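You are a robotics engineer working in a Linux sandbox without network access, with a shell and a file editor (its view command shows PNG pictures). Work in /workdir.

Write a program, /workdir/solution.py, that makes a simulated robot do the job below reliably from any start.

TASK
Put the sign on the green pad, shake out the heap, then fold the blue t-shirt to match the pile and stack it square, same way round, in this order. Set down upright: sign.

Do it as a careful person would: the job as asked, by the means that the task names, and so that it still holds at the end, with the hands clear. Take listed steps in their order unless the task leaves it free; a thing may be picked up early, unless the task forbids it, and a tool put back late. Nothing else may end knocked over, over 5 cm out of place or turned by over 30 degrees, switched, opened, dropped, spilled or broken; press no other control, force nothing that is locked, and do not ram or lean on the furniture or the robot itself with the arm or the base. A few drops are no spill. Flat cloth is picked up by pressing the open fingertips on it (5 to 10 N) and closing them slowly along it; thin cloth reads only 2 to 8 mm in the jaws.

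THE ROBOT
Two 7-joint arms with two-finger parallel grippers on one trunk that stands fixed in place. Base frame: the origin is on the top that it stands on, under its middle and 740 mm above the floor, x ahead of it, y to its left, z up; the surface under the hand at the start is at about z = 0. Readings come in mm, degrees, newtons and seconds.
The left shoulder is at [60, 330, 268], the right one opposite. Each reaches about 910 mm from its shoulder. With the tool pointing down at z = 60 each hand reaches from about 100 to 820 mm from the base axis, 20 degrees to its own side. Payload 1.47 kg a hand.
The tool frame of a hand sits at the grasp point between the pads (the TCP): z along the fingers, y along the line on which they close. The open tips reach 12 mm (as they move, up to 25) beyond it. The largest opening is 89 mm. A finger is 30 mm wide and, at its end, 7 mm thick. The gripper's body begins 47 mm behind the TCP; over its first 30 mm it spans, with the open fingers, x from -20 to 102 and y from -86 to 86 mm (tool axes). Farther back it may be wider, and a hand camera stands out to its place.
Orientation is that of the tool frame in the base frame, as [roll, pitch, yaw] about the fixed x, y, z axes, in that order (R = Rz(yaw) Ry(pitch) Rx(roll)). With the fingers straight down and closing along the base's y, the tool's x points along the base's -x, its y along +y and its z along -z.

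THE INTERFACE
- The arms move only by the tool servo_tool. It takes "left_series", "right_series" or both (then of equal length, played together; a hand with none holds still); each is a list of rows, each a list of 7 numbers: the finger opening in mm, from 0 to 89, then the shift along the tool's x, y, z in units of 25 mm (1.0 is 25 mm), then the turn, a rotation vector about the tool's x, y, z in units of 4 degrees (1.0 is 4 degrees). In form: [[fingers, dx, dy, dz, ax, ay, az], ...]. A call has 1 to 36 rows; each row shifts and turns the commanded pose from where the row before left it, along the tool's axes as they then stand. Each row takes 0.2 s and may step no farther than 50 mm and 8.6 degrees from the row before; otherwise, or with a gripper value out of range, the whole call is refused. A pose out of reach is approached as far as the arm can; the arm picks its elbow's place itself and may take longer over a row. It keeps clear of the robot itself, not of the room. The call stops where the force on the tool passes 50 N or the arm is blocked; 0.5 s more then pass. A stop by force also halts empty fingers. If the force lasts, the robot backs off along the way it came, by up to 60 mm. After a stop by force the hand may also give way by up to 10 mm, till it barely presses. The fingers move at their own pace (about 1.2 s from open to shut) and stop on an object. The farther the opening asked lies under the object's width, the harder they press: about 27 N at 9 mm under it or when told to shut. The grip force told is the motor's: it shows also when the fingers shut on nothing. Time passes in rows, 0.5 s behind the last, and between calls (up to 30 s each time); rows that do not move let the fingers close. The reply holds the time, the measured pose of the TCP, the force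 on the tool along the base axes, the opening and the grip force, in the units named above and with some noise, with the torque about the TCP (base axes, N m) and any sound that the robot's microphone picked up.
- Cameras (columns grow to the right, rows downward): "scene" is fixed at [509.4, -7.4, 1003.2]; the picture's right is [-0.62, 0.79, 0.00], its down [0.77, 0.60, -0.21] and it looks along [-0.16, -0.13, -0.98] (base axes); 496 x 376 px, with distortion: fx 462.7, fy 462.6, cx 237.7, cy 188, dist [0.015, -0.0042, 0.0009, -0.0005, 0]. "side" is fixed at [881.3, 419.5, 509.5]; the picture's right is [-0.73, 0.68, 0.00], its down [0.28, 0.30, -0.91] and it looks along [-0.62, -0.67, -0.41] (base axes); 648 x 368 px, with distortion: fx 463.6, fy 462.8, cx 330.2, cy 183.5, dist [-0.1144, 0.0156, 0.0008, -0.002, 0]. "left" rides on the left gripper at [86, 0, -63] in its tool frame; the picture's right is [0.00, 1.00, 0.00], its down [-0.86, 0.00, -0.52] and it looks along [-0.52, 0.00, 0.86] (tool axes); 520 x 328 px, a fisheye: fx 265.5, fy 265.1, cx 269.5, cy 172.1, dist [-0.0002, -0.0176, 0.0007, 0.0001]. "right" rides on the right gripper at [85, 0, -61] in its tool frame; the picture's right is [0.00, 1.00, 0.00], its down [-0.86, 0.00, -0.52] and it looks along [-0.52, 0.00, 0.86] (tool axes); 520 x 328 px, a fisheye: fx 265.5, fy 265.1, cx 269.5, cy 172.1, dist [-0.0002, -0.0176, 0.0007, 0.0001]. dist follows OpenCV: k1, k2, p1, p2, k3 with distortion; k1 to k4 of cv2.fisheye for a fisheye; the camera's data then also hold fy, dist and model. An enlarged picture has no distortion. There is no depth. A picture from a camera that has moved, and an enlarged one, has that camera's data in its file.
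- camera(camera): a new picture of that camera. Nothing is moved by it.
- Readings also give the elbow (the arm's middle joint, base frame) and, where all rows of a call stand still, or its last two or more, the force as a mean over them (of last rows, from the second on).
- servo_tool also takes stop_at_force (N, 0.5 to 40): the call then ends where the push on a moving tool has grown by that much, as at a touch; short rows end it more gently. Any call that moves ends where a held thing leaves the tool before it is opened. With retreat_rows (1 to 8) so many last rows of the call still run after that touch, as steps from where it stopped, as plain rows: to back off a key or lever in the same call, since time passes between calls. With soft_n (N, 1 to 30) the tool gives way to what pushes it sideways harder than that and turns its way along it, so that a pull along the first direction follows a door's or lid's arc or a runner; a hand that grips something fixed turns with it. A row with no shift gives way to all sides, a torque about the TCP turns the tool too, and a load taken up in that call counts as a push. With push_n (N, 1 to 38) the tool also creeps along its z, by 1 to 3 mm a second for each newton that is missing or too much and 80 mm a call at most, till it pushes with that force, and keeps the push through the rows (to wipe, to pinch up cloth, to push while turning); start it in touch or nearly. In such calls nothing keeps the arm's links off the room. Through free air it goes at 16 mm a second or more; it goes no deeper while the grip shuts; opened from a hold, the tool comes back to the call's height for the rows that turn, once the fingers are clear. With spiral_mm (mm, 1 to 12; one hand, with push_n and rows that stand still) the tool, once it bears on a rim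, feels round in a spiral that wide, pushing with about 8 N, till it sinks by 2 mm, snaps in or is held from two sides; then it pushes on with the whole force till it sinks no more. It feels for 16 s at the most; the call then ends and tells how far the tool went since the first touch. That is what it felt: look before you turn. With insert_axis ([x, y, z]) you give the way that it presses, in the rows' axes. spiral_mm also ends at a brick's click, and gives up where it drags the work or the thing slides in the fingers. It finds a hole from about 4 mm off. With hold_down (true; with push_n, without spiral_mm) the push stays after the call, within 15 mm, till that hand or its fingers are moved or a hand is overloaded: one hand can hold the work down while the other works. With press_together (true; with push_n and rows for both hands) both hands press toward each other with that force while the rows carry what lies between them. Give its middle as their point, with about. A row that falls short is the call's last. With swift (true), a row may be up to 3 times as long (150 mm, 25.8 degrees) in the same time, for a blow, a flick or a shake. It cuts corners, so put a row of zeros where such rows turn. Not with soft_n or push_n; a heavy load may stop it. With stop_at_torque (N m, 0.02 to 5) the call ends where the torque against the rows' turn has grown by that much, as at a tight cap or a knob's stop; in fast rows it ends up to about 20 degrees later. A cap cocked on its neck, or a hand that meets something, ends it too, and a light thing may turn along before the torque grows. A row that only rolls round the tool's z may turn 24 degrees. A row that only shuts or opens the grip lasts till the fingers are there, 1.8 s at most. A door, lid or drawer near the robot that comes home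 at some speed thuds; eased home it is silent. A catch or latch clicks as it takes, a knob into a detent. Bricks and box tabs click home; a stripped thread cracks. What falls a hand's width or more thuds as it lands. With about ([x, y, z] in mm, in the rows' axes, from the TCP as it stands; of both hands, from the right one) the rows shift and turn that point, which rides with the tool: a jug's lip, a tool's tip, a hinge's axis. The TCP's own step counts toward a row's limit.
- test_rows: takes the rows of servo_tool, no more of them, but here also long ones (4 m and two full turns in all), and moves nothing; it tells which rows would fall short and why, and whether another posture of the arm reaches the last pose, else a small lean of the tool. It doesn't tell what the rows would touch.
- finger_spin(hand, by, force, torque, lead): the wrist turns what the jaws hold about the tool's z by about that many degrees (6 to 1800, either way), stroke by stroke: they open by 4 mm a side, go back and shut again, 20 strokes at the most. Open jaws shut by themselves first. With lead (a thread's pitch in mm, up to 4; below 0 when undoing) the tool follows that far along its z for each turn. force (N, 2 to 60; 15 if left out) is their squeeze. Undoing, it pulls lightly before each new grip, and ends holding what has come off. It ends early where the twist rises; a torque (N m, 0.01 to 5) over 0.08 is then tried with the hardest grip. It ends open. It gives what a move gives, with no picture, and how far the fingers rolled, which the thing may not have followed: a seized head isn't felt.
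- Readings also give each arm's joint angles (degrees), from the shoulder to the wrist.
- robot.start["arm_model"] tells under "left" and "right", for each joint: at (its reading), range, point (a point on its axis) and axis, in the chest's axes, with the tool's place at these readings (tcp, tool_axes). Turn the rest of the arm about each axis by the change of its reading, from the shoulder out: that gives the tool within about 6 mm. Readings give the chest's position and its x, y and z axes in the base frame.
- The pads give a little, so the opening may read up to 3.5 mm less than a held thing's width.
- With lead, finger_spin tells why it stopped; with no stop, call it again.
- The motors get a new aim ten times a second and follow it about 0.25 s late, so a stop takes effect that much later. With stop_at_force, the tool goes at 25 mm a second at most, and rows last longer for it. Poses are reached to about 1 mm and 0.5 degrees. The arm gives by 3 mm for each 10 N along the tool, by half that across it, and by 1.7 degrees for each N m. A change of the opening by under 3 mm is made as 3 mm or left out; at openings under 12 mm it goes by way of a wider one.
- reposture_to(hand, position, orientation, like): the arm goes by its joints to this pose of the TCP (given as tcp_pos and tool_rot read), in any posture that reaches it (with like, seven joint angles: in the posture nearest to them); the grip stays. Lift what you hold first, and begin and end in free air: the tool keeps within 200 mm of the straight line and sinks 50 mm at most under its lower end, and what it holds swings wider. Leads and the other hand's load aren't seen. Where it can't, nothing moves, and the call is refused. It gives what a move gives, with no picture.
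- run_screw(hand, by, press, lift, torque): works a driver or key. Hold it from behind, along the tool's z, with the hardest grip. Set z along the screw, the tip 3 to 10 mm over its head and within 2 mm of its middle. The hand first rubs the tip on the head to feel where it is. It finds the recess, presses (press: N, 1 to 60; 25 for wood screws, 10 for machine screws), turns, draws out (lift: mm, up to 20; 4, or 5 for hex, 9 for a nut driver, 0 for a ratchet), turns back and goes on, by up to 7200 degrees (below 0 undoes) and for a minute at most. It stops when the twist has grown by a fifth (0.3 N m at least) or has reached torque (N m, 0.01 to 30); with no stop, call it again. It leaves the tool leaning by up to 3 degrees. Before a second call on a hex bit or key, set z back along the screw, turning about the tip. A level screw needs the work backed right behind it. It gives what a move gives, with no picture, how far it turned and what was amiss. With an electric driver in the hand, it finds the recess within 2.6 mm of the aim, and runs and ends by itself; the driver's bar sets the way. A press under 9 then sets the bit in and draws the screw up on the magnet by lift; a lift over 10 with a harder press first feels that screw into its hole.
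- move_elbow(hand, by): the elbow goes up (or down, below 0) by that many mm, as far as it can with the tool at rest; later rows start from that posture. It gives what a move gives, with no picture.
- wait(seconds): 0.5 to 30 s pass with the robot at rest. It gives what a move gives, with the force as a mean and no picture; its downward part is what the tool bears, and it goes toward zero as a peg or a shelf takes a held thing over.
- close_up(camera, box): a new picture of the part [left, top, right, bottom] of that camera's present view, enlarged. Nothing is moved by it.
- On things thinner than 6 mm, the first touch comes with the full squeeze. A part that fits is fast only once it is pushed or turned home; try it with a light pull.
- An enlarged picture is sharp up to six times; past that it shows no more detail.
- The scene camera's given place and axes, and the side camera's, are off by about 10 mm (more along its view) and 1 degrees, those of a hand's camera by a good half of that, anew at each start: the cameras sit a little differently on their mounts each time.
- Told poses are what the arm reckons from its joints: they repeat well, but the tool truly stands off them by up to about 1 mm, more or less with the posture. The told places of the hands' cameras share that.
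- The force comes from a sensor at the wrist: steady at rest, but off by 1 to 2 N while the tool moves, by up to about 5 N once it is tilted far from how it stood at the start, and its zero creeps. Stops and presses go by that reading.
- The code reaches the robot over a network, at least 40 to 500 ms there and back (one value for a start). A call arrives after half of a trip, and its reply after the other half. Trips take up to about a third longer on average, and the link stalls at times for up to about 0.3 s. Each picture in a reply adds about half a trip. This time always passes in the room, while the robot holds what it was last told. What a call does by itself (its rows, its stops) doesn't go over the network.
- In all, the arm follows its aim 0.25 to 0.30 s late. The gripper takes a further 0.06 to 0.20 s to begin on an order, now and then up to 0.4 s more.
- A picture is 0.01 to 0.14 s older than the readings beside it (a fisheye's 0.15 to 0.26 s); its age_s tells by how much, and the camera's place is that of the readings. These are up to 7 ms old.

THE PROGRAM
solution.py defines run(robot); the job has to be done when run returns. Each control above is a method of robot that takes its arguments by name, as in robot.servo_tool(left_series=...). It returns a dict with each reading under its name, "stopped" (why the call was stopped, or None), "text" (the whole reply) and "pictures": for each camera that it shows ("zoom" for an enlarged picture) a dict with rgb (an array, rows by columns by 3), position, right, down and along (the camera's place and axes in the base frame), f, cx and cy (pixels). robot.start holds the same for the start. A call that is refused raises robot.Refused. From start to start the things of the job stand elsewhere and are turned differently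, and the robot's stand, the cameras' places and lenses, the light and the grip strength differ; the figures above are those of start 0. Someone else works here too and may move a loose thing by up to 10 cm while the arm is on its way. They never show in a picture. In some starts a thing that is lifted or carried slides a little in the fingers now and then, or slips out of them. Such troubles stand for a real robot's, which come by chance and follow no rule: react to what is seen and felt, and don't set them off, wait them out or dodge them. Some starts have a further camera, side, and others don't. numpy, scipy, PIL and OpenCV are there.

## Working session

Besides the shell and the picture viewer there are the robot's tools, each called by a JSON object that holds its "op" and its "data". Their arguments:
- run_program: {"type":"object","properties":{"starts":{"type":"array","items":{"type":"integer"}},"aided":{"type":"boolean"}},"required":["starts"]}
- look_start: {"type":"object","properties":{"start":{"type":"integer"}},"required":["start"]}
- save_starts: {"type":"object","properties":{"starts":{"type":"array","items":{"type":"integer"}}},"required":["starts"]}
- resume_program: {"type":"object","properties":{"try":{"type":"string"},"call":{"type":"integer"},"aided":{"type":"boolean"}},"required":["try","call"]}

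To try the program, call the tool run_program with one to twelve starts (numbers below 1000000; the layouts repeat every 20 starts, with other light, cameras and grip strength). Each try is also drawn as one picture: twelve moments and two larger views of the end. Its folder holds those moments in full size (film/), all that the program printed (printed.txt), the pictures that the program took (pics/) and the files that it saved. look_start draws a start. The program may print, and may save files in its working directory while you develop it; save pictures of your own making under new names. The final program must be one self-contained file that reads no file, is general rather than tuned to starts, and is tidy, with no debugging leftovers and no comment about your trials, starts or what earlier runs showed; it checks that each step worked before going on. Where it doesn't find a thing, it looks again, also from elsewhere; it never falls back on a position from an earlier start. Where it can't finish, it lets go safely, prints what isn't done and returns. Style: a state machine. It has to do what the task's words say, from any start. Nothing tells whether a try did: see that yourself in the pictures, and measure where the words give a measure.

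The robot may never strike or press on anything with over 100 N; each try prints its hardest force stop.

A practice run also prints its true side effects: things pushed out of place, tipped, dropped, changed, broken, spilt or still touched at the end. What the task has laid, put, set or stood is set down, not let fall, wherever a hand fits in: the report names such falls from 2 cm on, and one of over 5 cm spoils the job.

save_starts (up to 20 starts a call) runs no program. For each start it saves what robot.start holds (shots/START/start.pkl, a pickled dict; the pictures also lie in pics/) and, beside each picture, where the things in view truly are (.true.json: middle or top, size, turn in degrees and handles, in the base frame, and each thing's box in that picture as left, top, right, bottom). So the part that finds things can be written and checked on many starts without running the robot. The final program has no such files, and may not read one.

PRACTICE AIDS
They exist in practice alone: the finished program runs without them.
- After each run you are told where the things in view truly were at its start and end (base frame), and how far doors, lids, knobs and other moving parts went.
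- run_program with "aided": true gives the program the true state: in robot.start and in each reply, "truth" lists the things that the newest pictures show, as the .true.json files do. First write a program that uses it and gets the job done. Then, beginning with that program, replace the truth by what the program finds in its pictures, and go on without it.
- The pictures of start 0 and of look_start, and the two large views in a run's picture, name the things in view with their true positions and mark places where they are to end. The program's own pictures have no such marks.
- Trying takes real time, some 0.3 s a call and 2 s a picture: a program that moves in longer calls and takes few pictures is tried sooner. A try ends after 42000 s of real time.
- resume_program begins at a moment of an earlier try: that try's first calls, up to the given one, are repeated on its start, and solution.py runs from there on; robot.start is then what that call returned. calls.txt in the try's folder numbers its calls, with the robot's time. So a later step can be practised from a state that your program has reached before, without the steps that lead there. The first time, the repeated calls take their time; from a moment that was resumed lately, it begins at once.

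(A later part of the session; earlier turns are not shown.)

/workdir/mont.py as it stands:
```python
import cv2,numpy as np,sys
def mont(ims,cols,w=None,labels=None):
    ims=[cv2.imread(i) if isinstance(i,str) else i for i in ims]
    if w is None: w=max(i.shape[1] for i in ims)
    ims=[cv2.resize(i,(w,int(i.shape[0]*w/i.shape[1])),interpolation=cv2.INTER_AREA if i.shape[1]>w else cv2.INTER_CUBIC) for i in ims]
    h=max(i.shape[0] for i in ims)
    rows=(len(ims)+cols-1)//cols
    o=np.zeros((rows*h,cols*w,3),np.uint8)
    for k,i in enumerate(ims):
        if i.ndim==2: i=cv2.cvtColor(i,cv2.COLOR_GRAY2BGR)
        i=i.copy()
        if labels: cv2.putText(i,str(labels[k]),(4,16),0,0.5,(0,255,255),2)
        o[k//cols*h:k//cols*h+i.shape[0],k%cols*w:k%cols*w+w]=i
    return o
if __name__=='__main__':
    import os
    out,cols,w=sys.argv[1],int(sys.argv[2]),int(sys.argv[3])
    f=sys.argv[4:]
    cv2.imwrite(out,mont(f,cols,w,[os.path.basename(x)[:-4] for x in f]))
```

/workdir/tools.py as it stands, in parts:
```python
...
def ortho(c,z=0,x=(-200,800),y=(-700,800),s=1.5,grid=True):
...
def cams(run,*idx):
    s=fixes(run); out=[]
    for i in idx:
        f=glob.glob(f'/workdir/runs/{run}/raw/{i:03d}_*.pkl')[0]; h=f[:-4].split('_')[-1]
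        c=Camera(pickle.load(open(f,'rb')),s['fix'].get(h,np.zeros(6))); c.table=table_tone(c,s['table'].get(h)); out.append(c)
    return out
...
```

```bash
cd /workdir && ls runs/010_start0/raw runs/010_start0/seen | tr '\n' ' '; cat > t2.py <<'EOF'
import sys
from tools import *
run=sys.argv[1]; starts=sys.argv[2:]
ims=[];lab=[]
for s in starts:
    fs=sorted(glob.glob(f'runs/{run}_start{s}/raw/*_right.pkl'))
    i=int(os.path.basename(fs[-1])[:3]); c,=cams(f'{run}_start{s}',i)
    ims.append(ortho(c,55,(120,660),(-640,-200),0.9,False)); lab.append(f'{s}:{i}')
cv2.imwrite('v/a.jpg',mont(ims,3,489,lab))
EOF
python3 t2.py 010 0 1 5 2 3 10
```

```text
runs/010_start0/raw: 000_left.pkl 000_right.pkl 000_scene.pkl 000_side.pkl 002_left.pkl 003_right.pkl 005_left.pkl 006_right.pkl 008_left.pkl 009_right.pkl 011_left.pkl 012_right.pkl 014_left.pkl 015_right.pkl 017_left.pkl 018_right.pkl 020_left.pkl 021_right.pkl 023_right.pkl 025_right.pkl 033_right.pkl 035_right.pkl 037_left.pkl 038_right.pkl 043_side.pkl 046_right.pkl 052_side.pkl 056_left.pkl 062_side.pkl 066_left.pkl 067_right.pkl 071_side.pkl 073_side.pkl 076_left.pkl 077_right.pkl 081_side.pkl 083_side.pkl 086_right.pkl 088_left.pkl 089_right.pkl 093_side.pkl 095_side.pkl 097_side.pkl 100_left.pkl 101_right.pkl 102_side.pkl 103_scene.pkl  runs/010_start0/seen: 038.png 046.png 056.png 067.png 077.png 089.png 
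```

View /workdir/v/a.jpg

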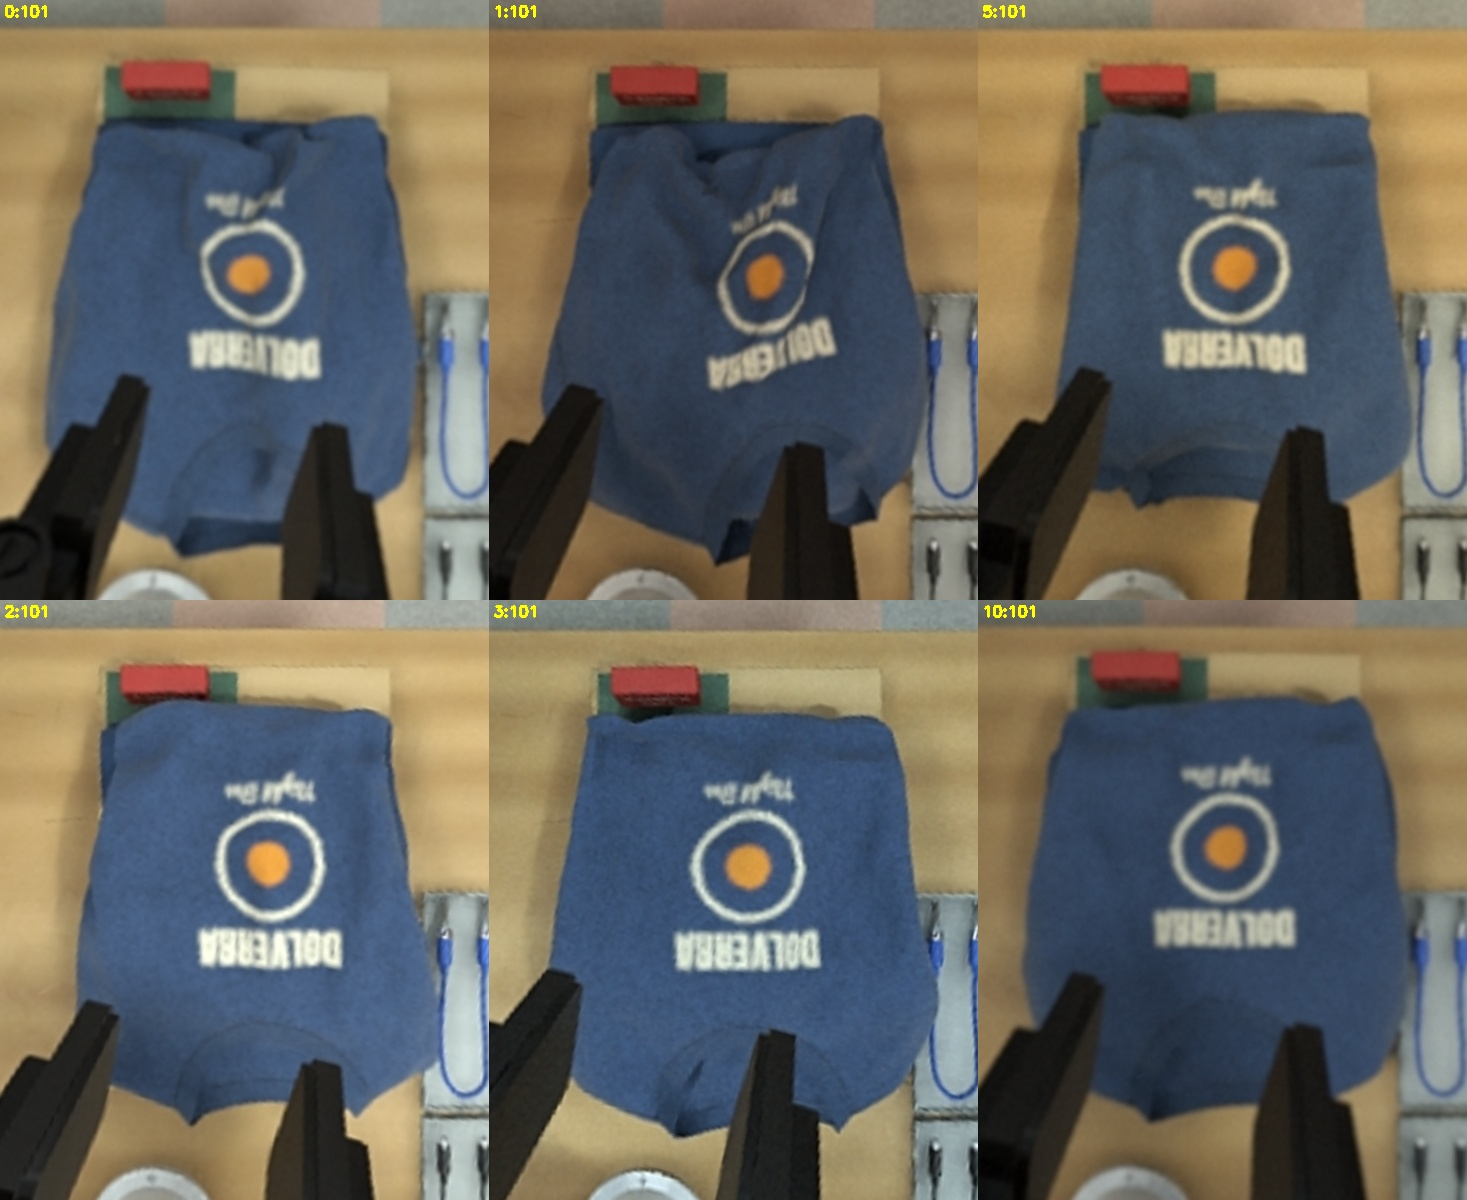

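```bash
cd /workdir && python3 - <<'EOF'
from tools import *
ims=[];lab=[]
for s in (0,5,2,3,10,1):
    for i in (67,77,89):
        ims.append(cv2.imread(f'runs/010_start{s}/seen/{i:03d}.png')); lab.append(f'{s}:{i}')
cv2.imwrite('v/a.jpg',mont(ims,3,560,lab)[:1270])
ims=[];lab=[]
for s in (3,10):
    for i in (71,73,81,83,93,95,97,102):
        ims.append(np.ascontiguousarray(pickle.load(open(f'runs/010_start{s}/raw/{i:03d}_side.pkl','rb'))['rgb'][...,::-1]) if os.path.exists(f'runs/010_start{s}/raw/{i:03d}_side.pkl') else np.ascontiguousarray(pickle.load(open(f'runs/010_start{s}/raw/{i:03d}_scene.pkl','rb'))['rgb'][...,::-1])); lab.append(f'{s}:{i}')
cv2.imwrite('v/b.jpg',mont(ims,4,480,lab))
EOF
ls runs/010_start*/raw/093*
```

```text
runs/010_start0/raw/093_side.pkl
runs/010_start1/raw/093_side.pkl
runs/010_start10/raw/093_side.pkl
runs/010_start2/raw/093_side.pkl
runs/010_start3/raw/093_side.pkl
runs/010_start5/raw/093_side.pkl
```

View /workdir/v/a.jpg

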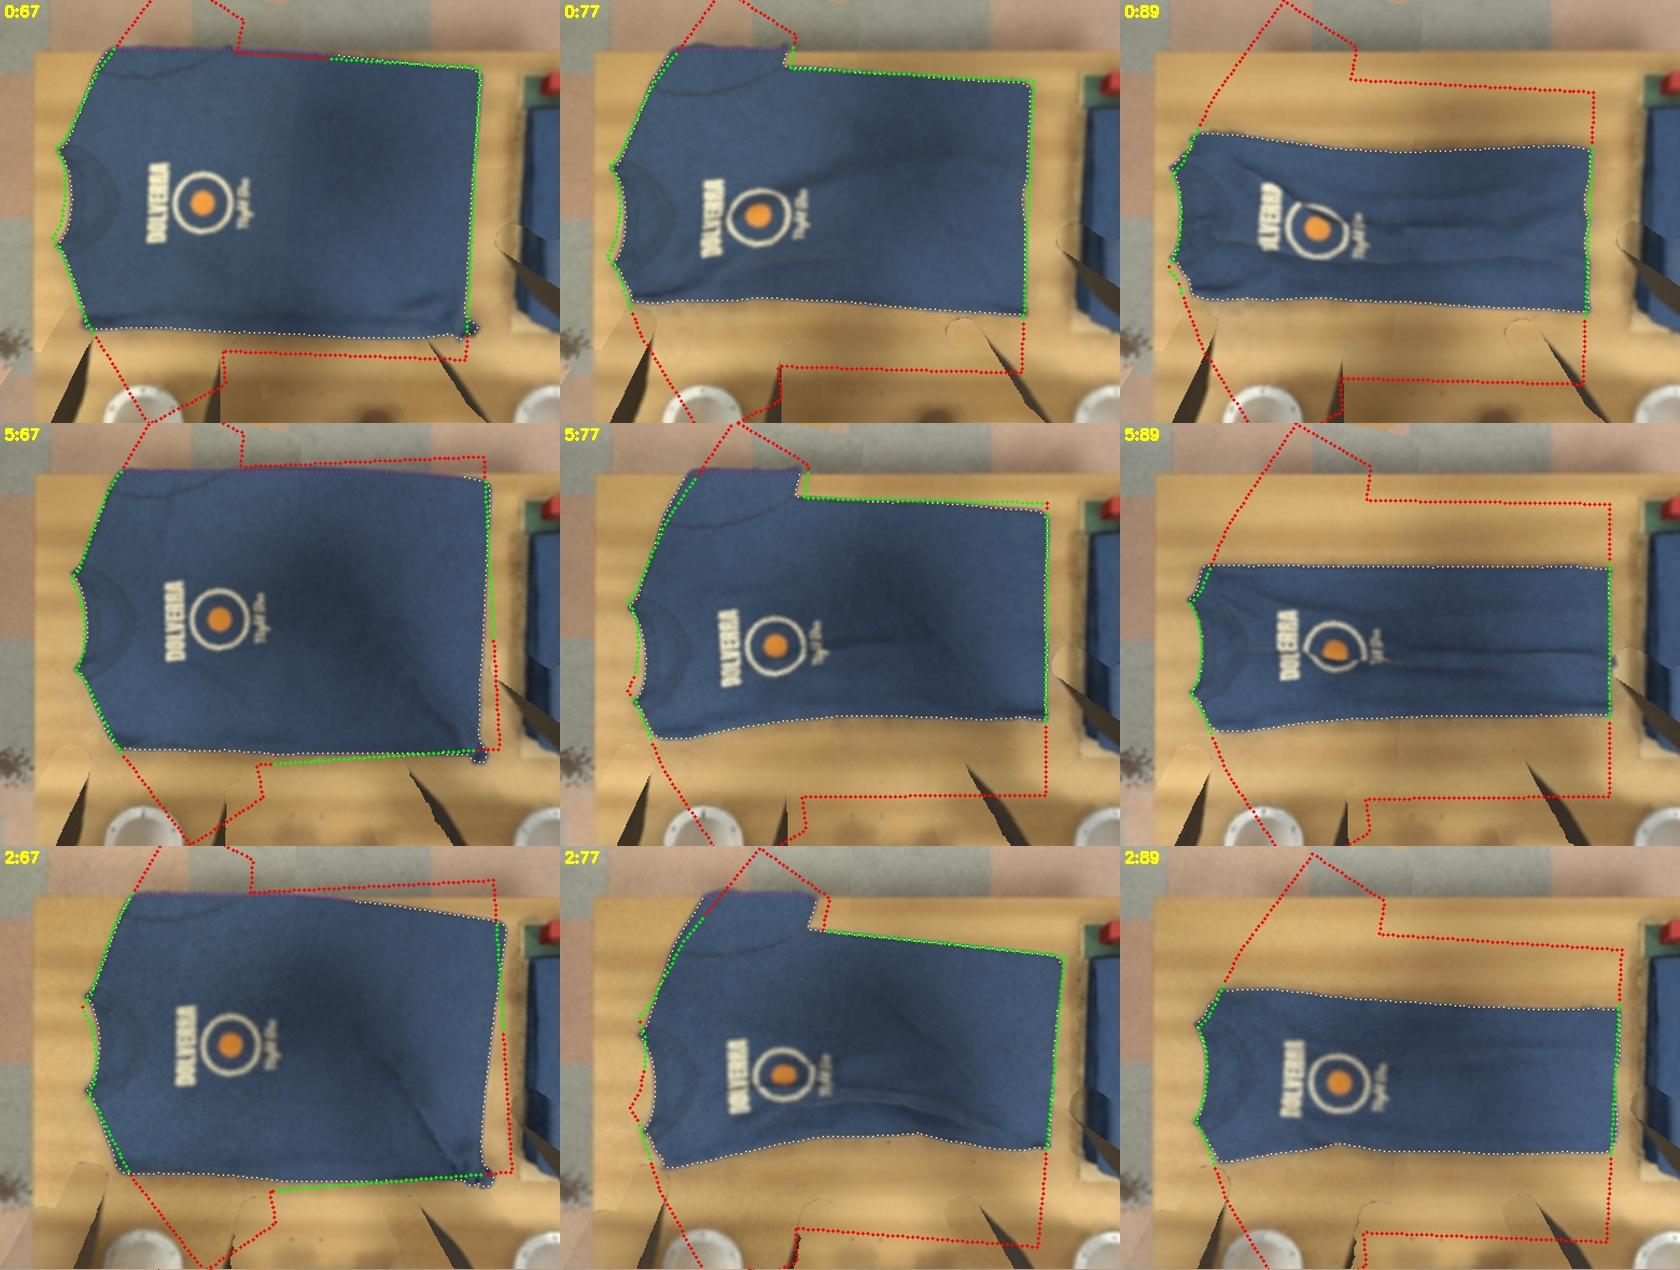

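View /workdir/v/b.jpg

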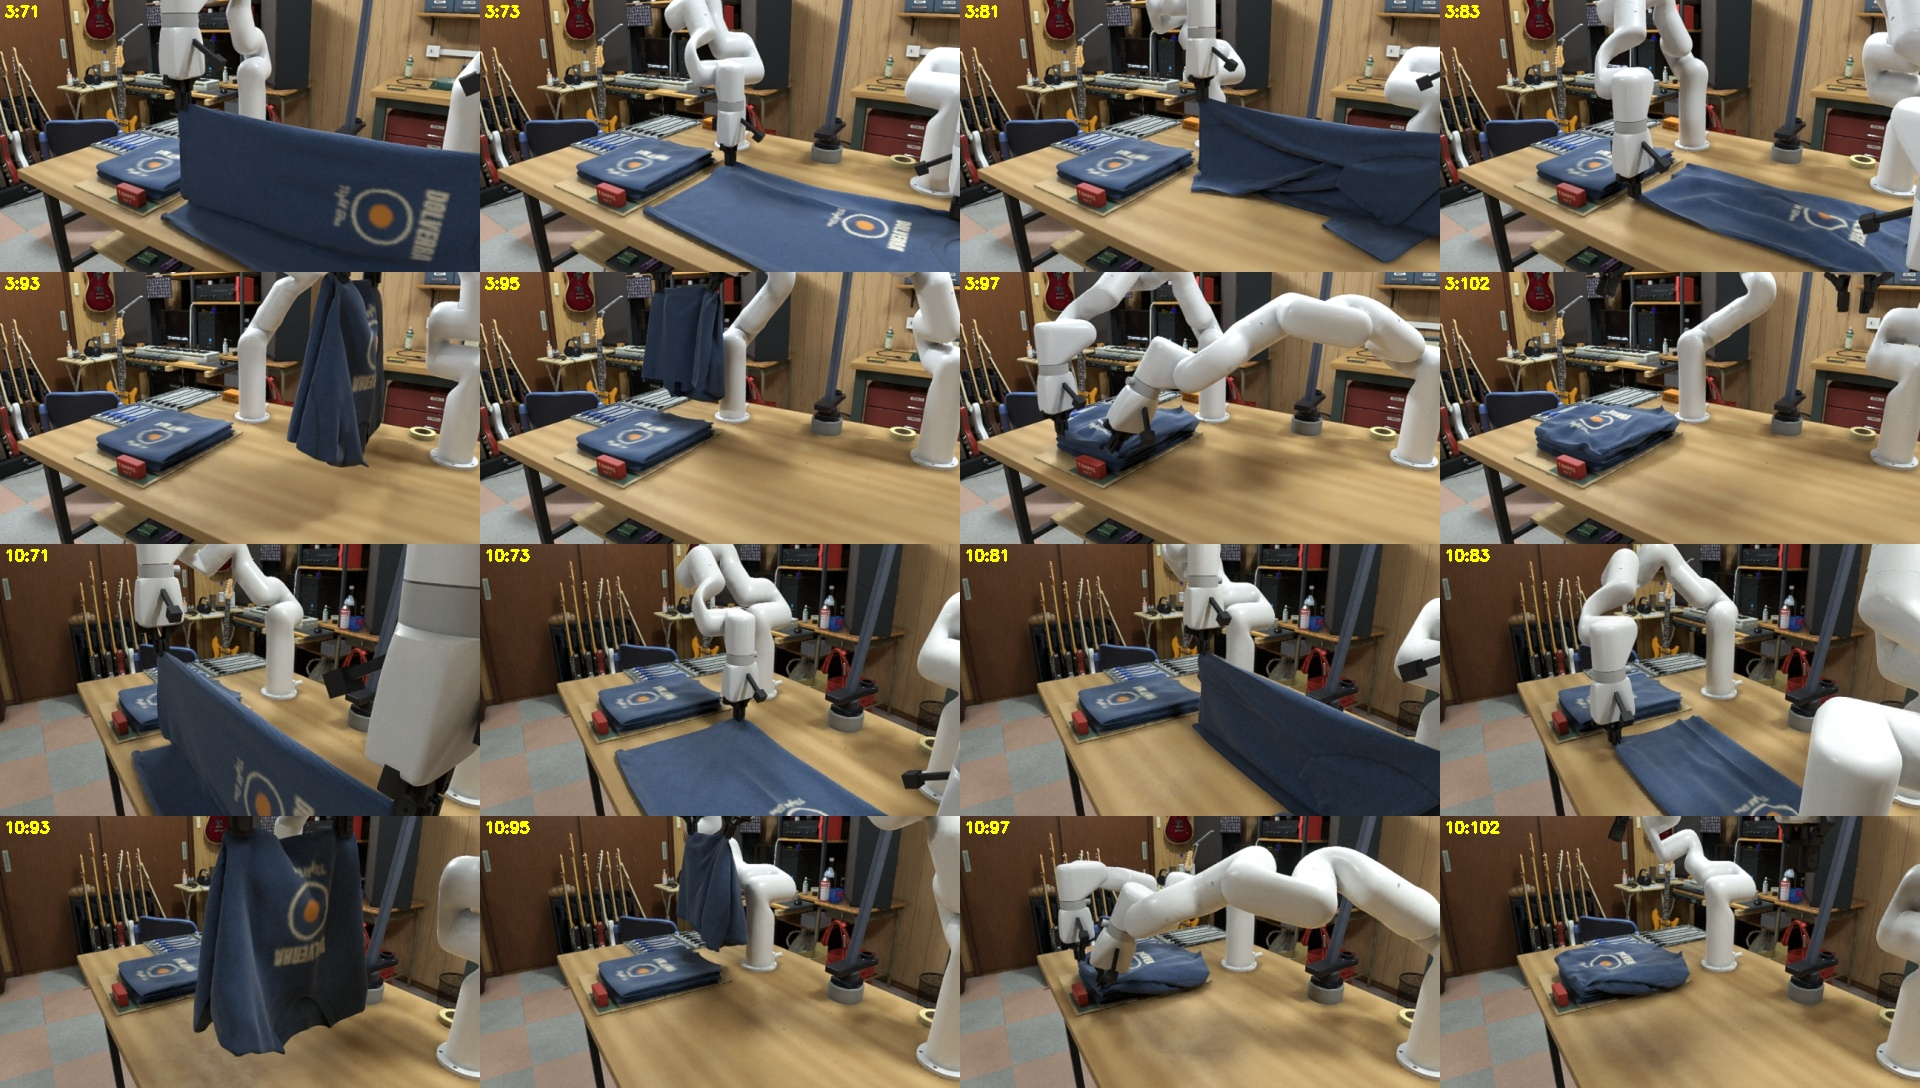

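```bash
cd /workdir && cp src/job.py src/job_T1_old.txt
cat e5.py | head -60; python3 - <<'EOF'
import json
for t in json.load(open('/workdir/shots/0/pics/000_scene.true.json'))['things']:
    if 'shirt' in t['name']: print(t)
EOF
```

```text
@guarded
def run(robot):
    robot = Rec(robot, 900)
    job = Job(robot); a = job.arms
    def study(): pass
    job.study = study
    drive(job, job.survey, ("study",))
    def pair(c, z, turn, half, tw, lean=(0, 0), extra=0):
        u = toward(turn)
        out = {}
        for h, t, l in zip(HANDS, tw, lean):
            xy = vec(*c) + SIDE[h] * half * u
            p = reach(h, xy, z, t + turn, l, 625)
            p[4:] -= SIDE[h] * u * extra
            out[h] = p
        return out
    half, tw, extra, lean = [(98, (-155, 25), 0, 0), (113, (-180, 0), 0, 50), (98, (-180, 0), 12, 30), (98, (0, 0), 0, 30), (98, (-45, -45), 0, 60), (85, (-155, 25), 8, 70)][START % 6]
    say("variant", half, tw, extra, lean)
    a.go({h: a.at_height(h, 400) for h in HANDS}, {**pair((426, 30), 400, 0, 200, tw), "grip": {h: 50 for h in HANDS}}, step=100)
    a.go(pair((426, 30), 200, 0, half, tw, extra=extra), step=60); a.look = None
    robot.camera(camera="side")
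    a.go({"grip": {h: 0 for h in HANDS}})
    a.go(pair((426, 160), 330, 0, half, tw, extra=extra), step=60)
    a.go(pair((426, 100), 460, 0, half, tw, extra=extra), step=60)
    a.go(pair((400, -100), 460, 30, half, tw, (lean / 3, 0), extra), pair((330, -300), 460, 65, half, tw, (lean * .7, 0), extra), step=60)
    for x in (260, 220, 185):
        a.go(pair((x, -418), 450, 90, half, tw, (lean, 0), extra), step=60)
    robot.camera(camera="side")
    a.go(pair((370, -418), 260, 90, half, tw, (lean / 2, 0), extra), step=60)
    a.go(pair((555, -418), 85, 90, half, tw, extra=extra), step=60)
    robot.camera(camera="side")
    a.go({h: a.at_height(h, 300) for h in HANDS}, step=60)
    a.go({"left": reach("left", (330, 330), 300, -90), "right": reach("right", (330, -220), 300, 0)}, step=100)
    for xl, xr, ln in ((235, 205, 0), (220, 190, -15)):
        a.go({"left": pose((xl, 335), 30, -90, (ln, 0)), "right": pose((xr, -215), 30, 0, toward(38) * ln)}, step=60)
    a.go({"left": reach("left", (210, 450), 500, 30), "right": reach("right", (210, -230), 500, 0)}, step=80)
    a.go({"left": reach("left", (180, 450), 500, 30), "right": reach("right", (180, -230), 500, 0)}, step=80)
    a.go({"left": pose((140, 450), 500, 30, (-30, 0)), "right": pose((140, -230), 500, 0, (-30, 0))}, step=80)
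{'name': 'blue tour t-shirt', 'centre': [386.0, 15.0, 41.0], 'corners': [[283.0, 86.0, 9.0], [321.0, -70.0, 58.0], [486.0, -49.0, 8.0], [461.0, 145.0, 9.0]], 'top_z': 131.0, 'own_corners': [[481.0, 28.0, 9.0], [378.0, -7.0, 1.0], [472.0, 122.0, 8.0], [461.0, -49.0, 1.0]], 'lies_open': 0.12, 'neck': [280.0, 50.0, 4.0], 'box': [225, 195, 326, 315]}
{'name': 'folded tour t-shirt', 'centre': [376.0, -416.0, 35.0], 'size': [286.0, 372.0, 20.0], 'yaw': 89.0, 'tilt': 0, 'foot_top_z': [26.0, 45.0], 'box': [32, 38, 213, 219]}
{'name': 'folded tour t-shirt', 'centre': [371.0, -406.0, 15.0], 'size': [286.0, 372.0, 20.0], 'yaw': 87.0, 'tilt': 0, 'foot_top_z': [2.0, 28.0], 'box': [57, 118, 219, 224]}
{'name': 'shirt board', 'centre': [411.0, -411.0, 3.0], 'size': [290.0, 420.0, 6.0], 'yaw': 88.0, 'tilt': 0, 'foot_top_z': [0.0, 6.0], 'box': [13, 35, 227, 250]}
```

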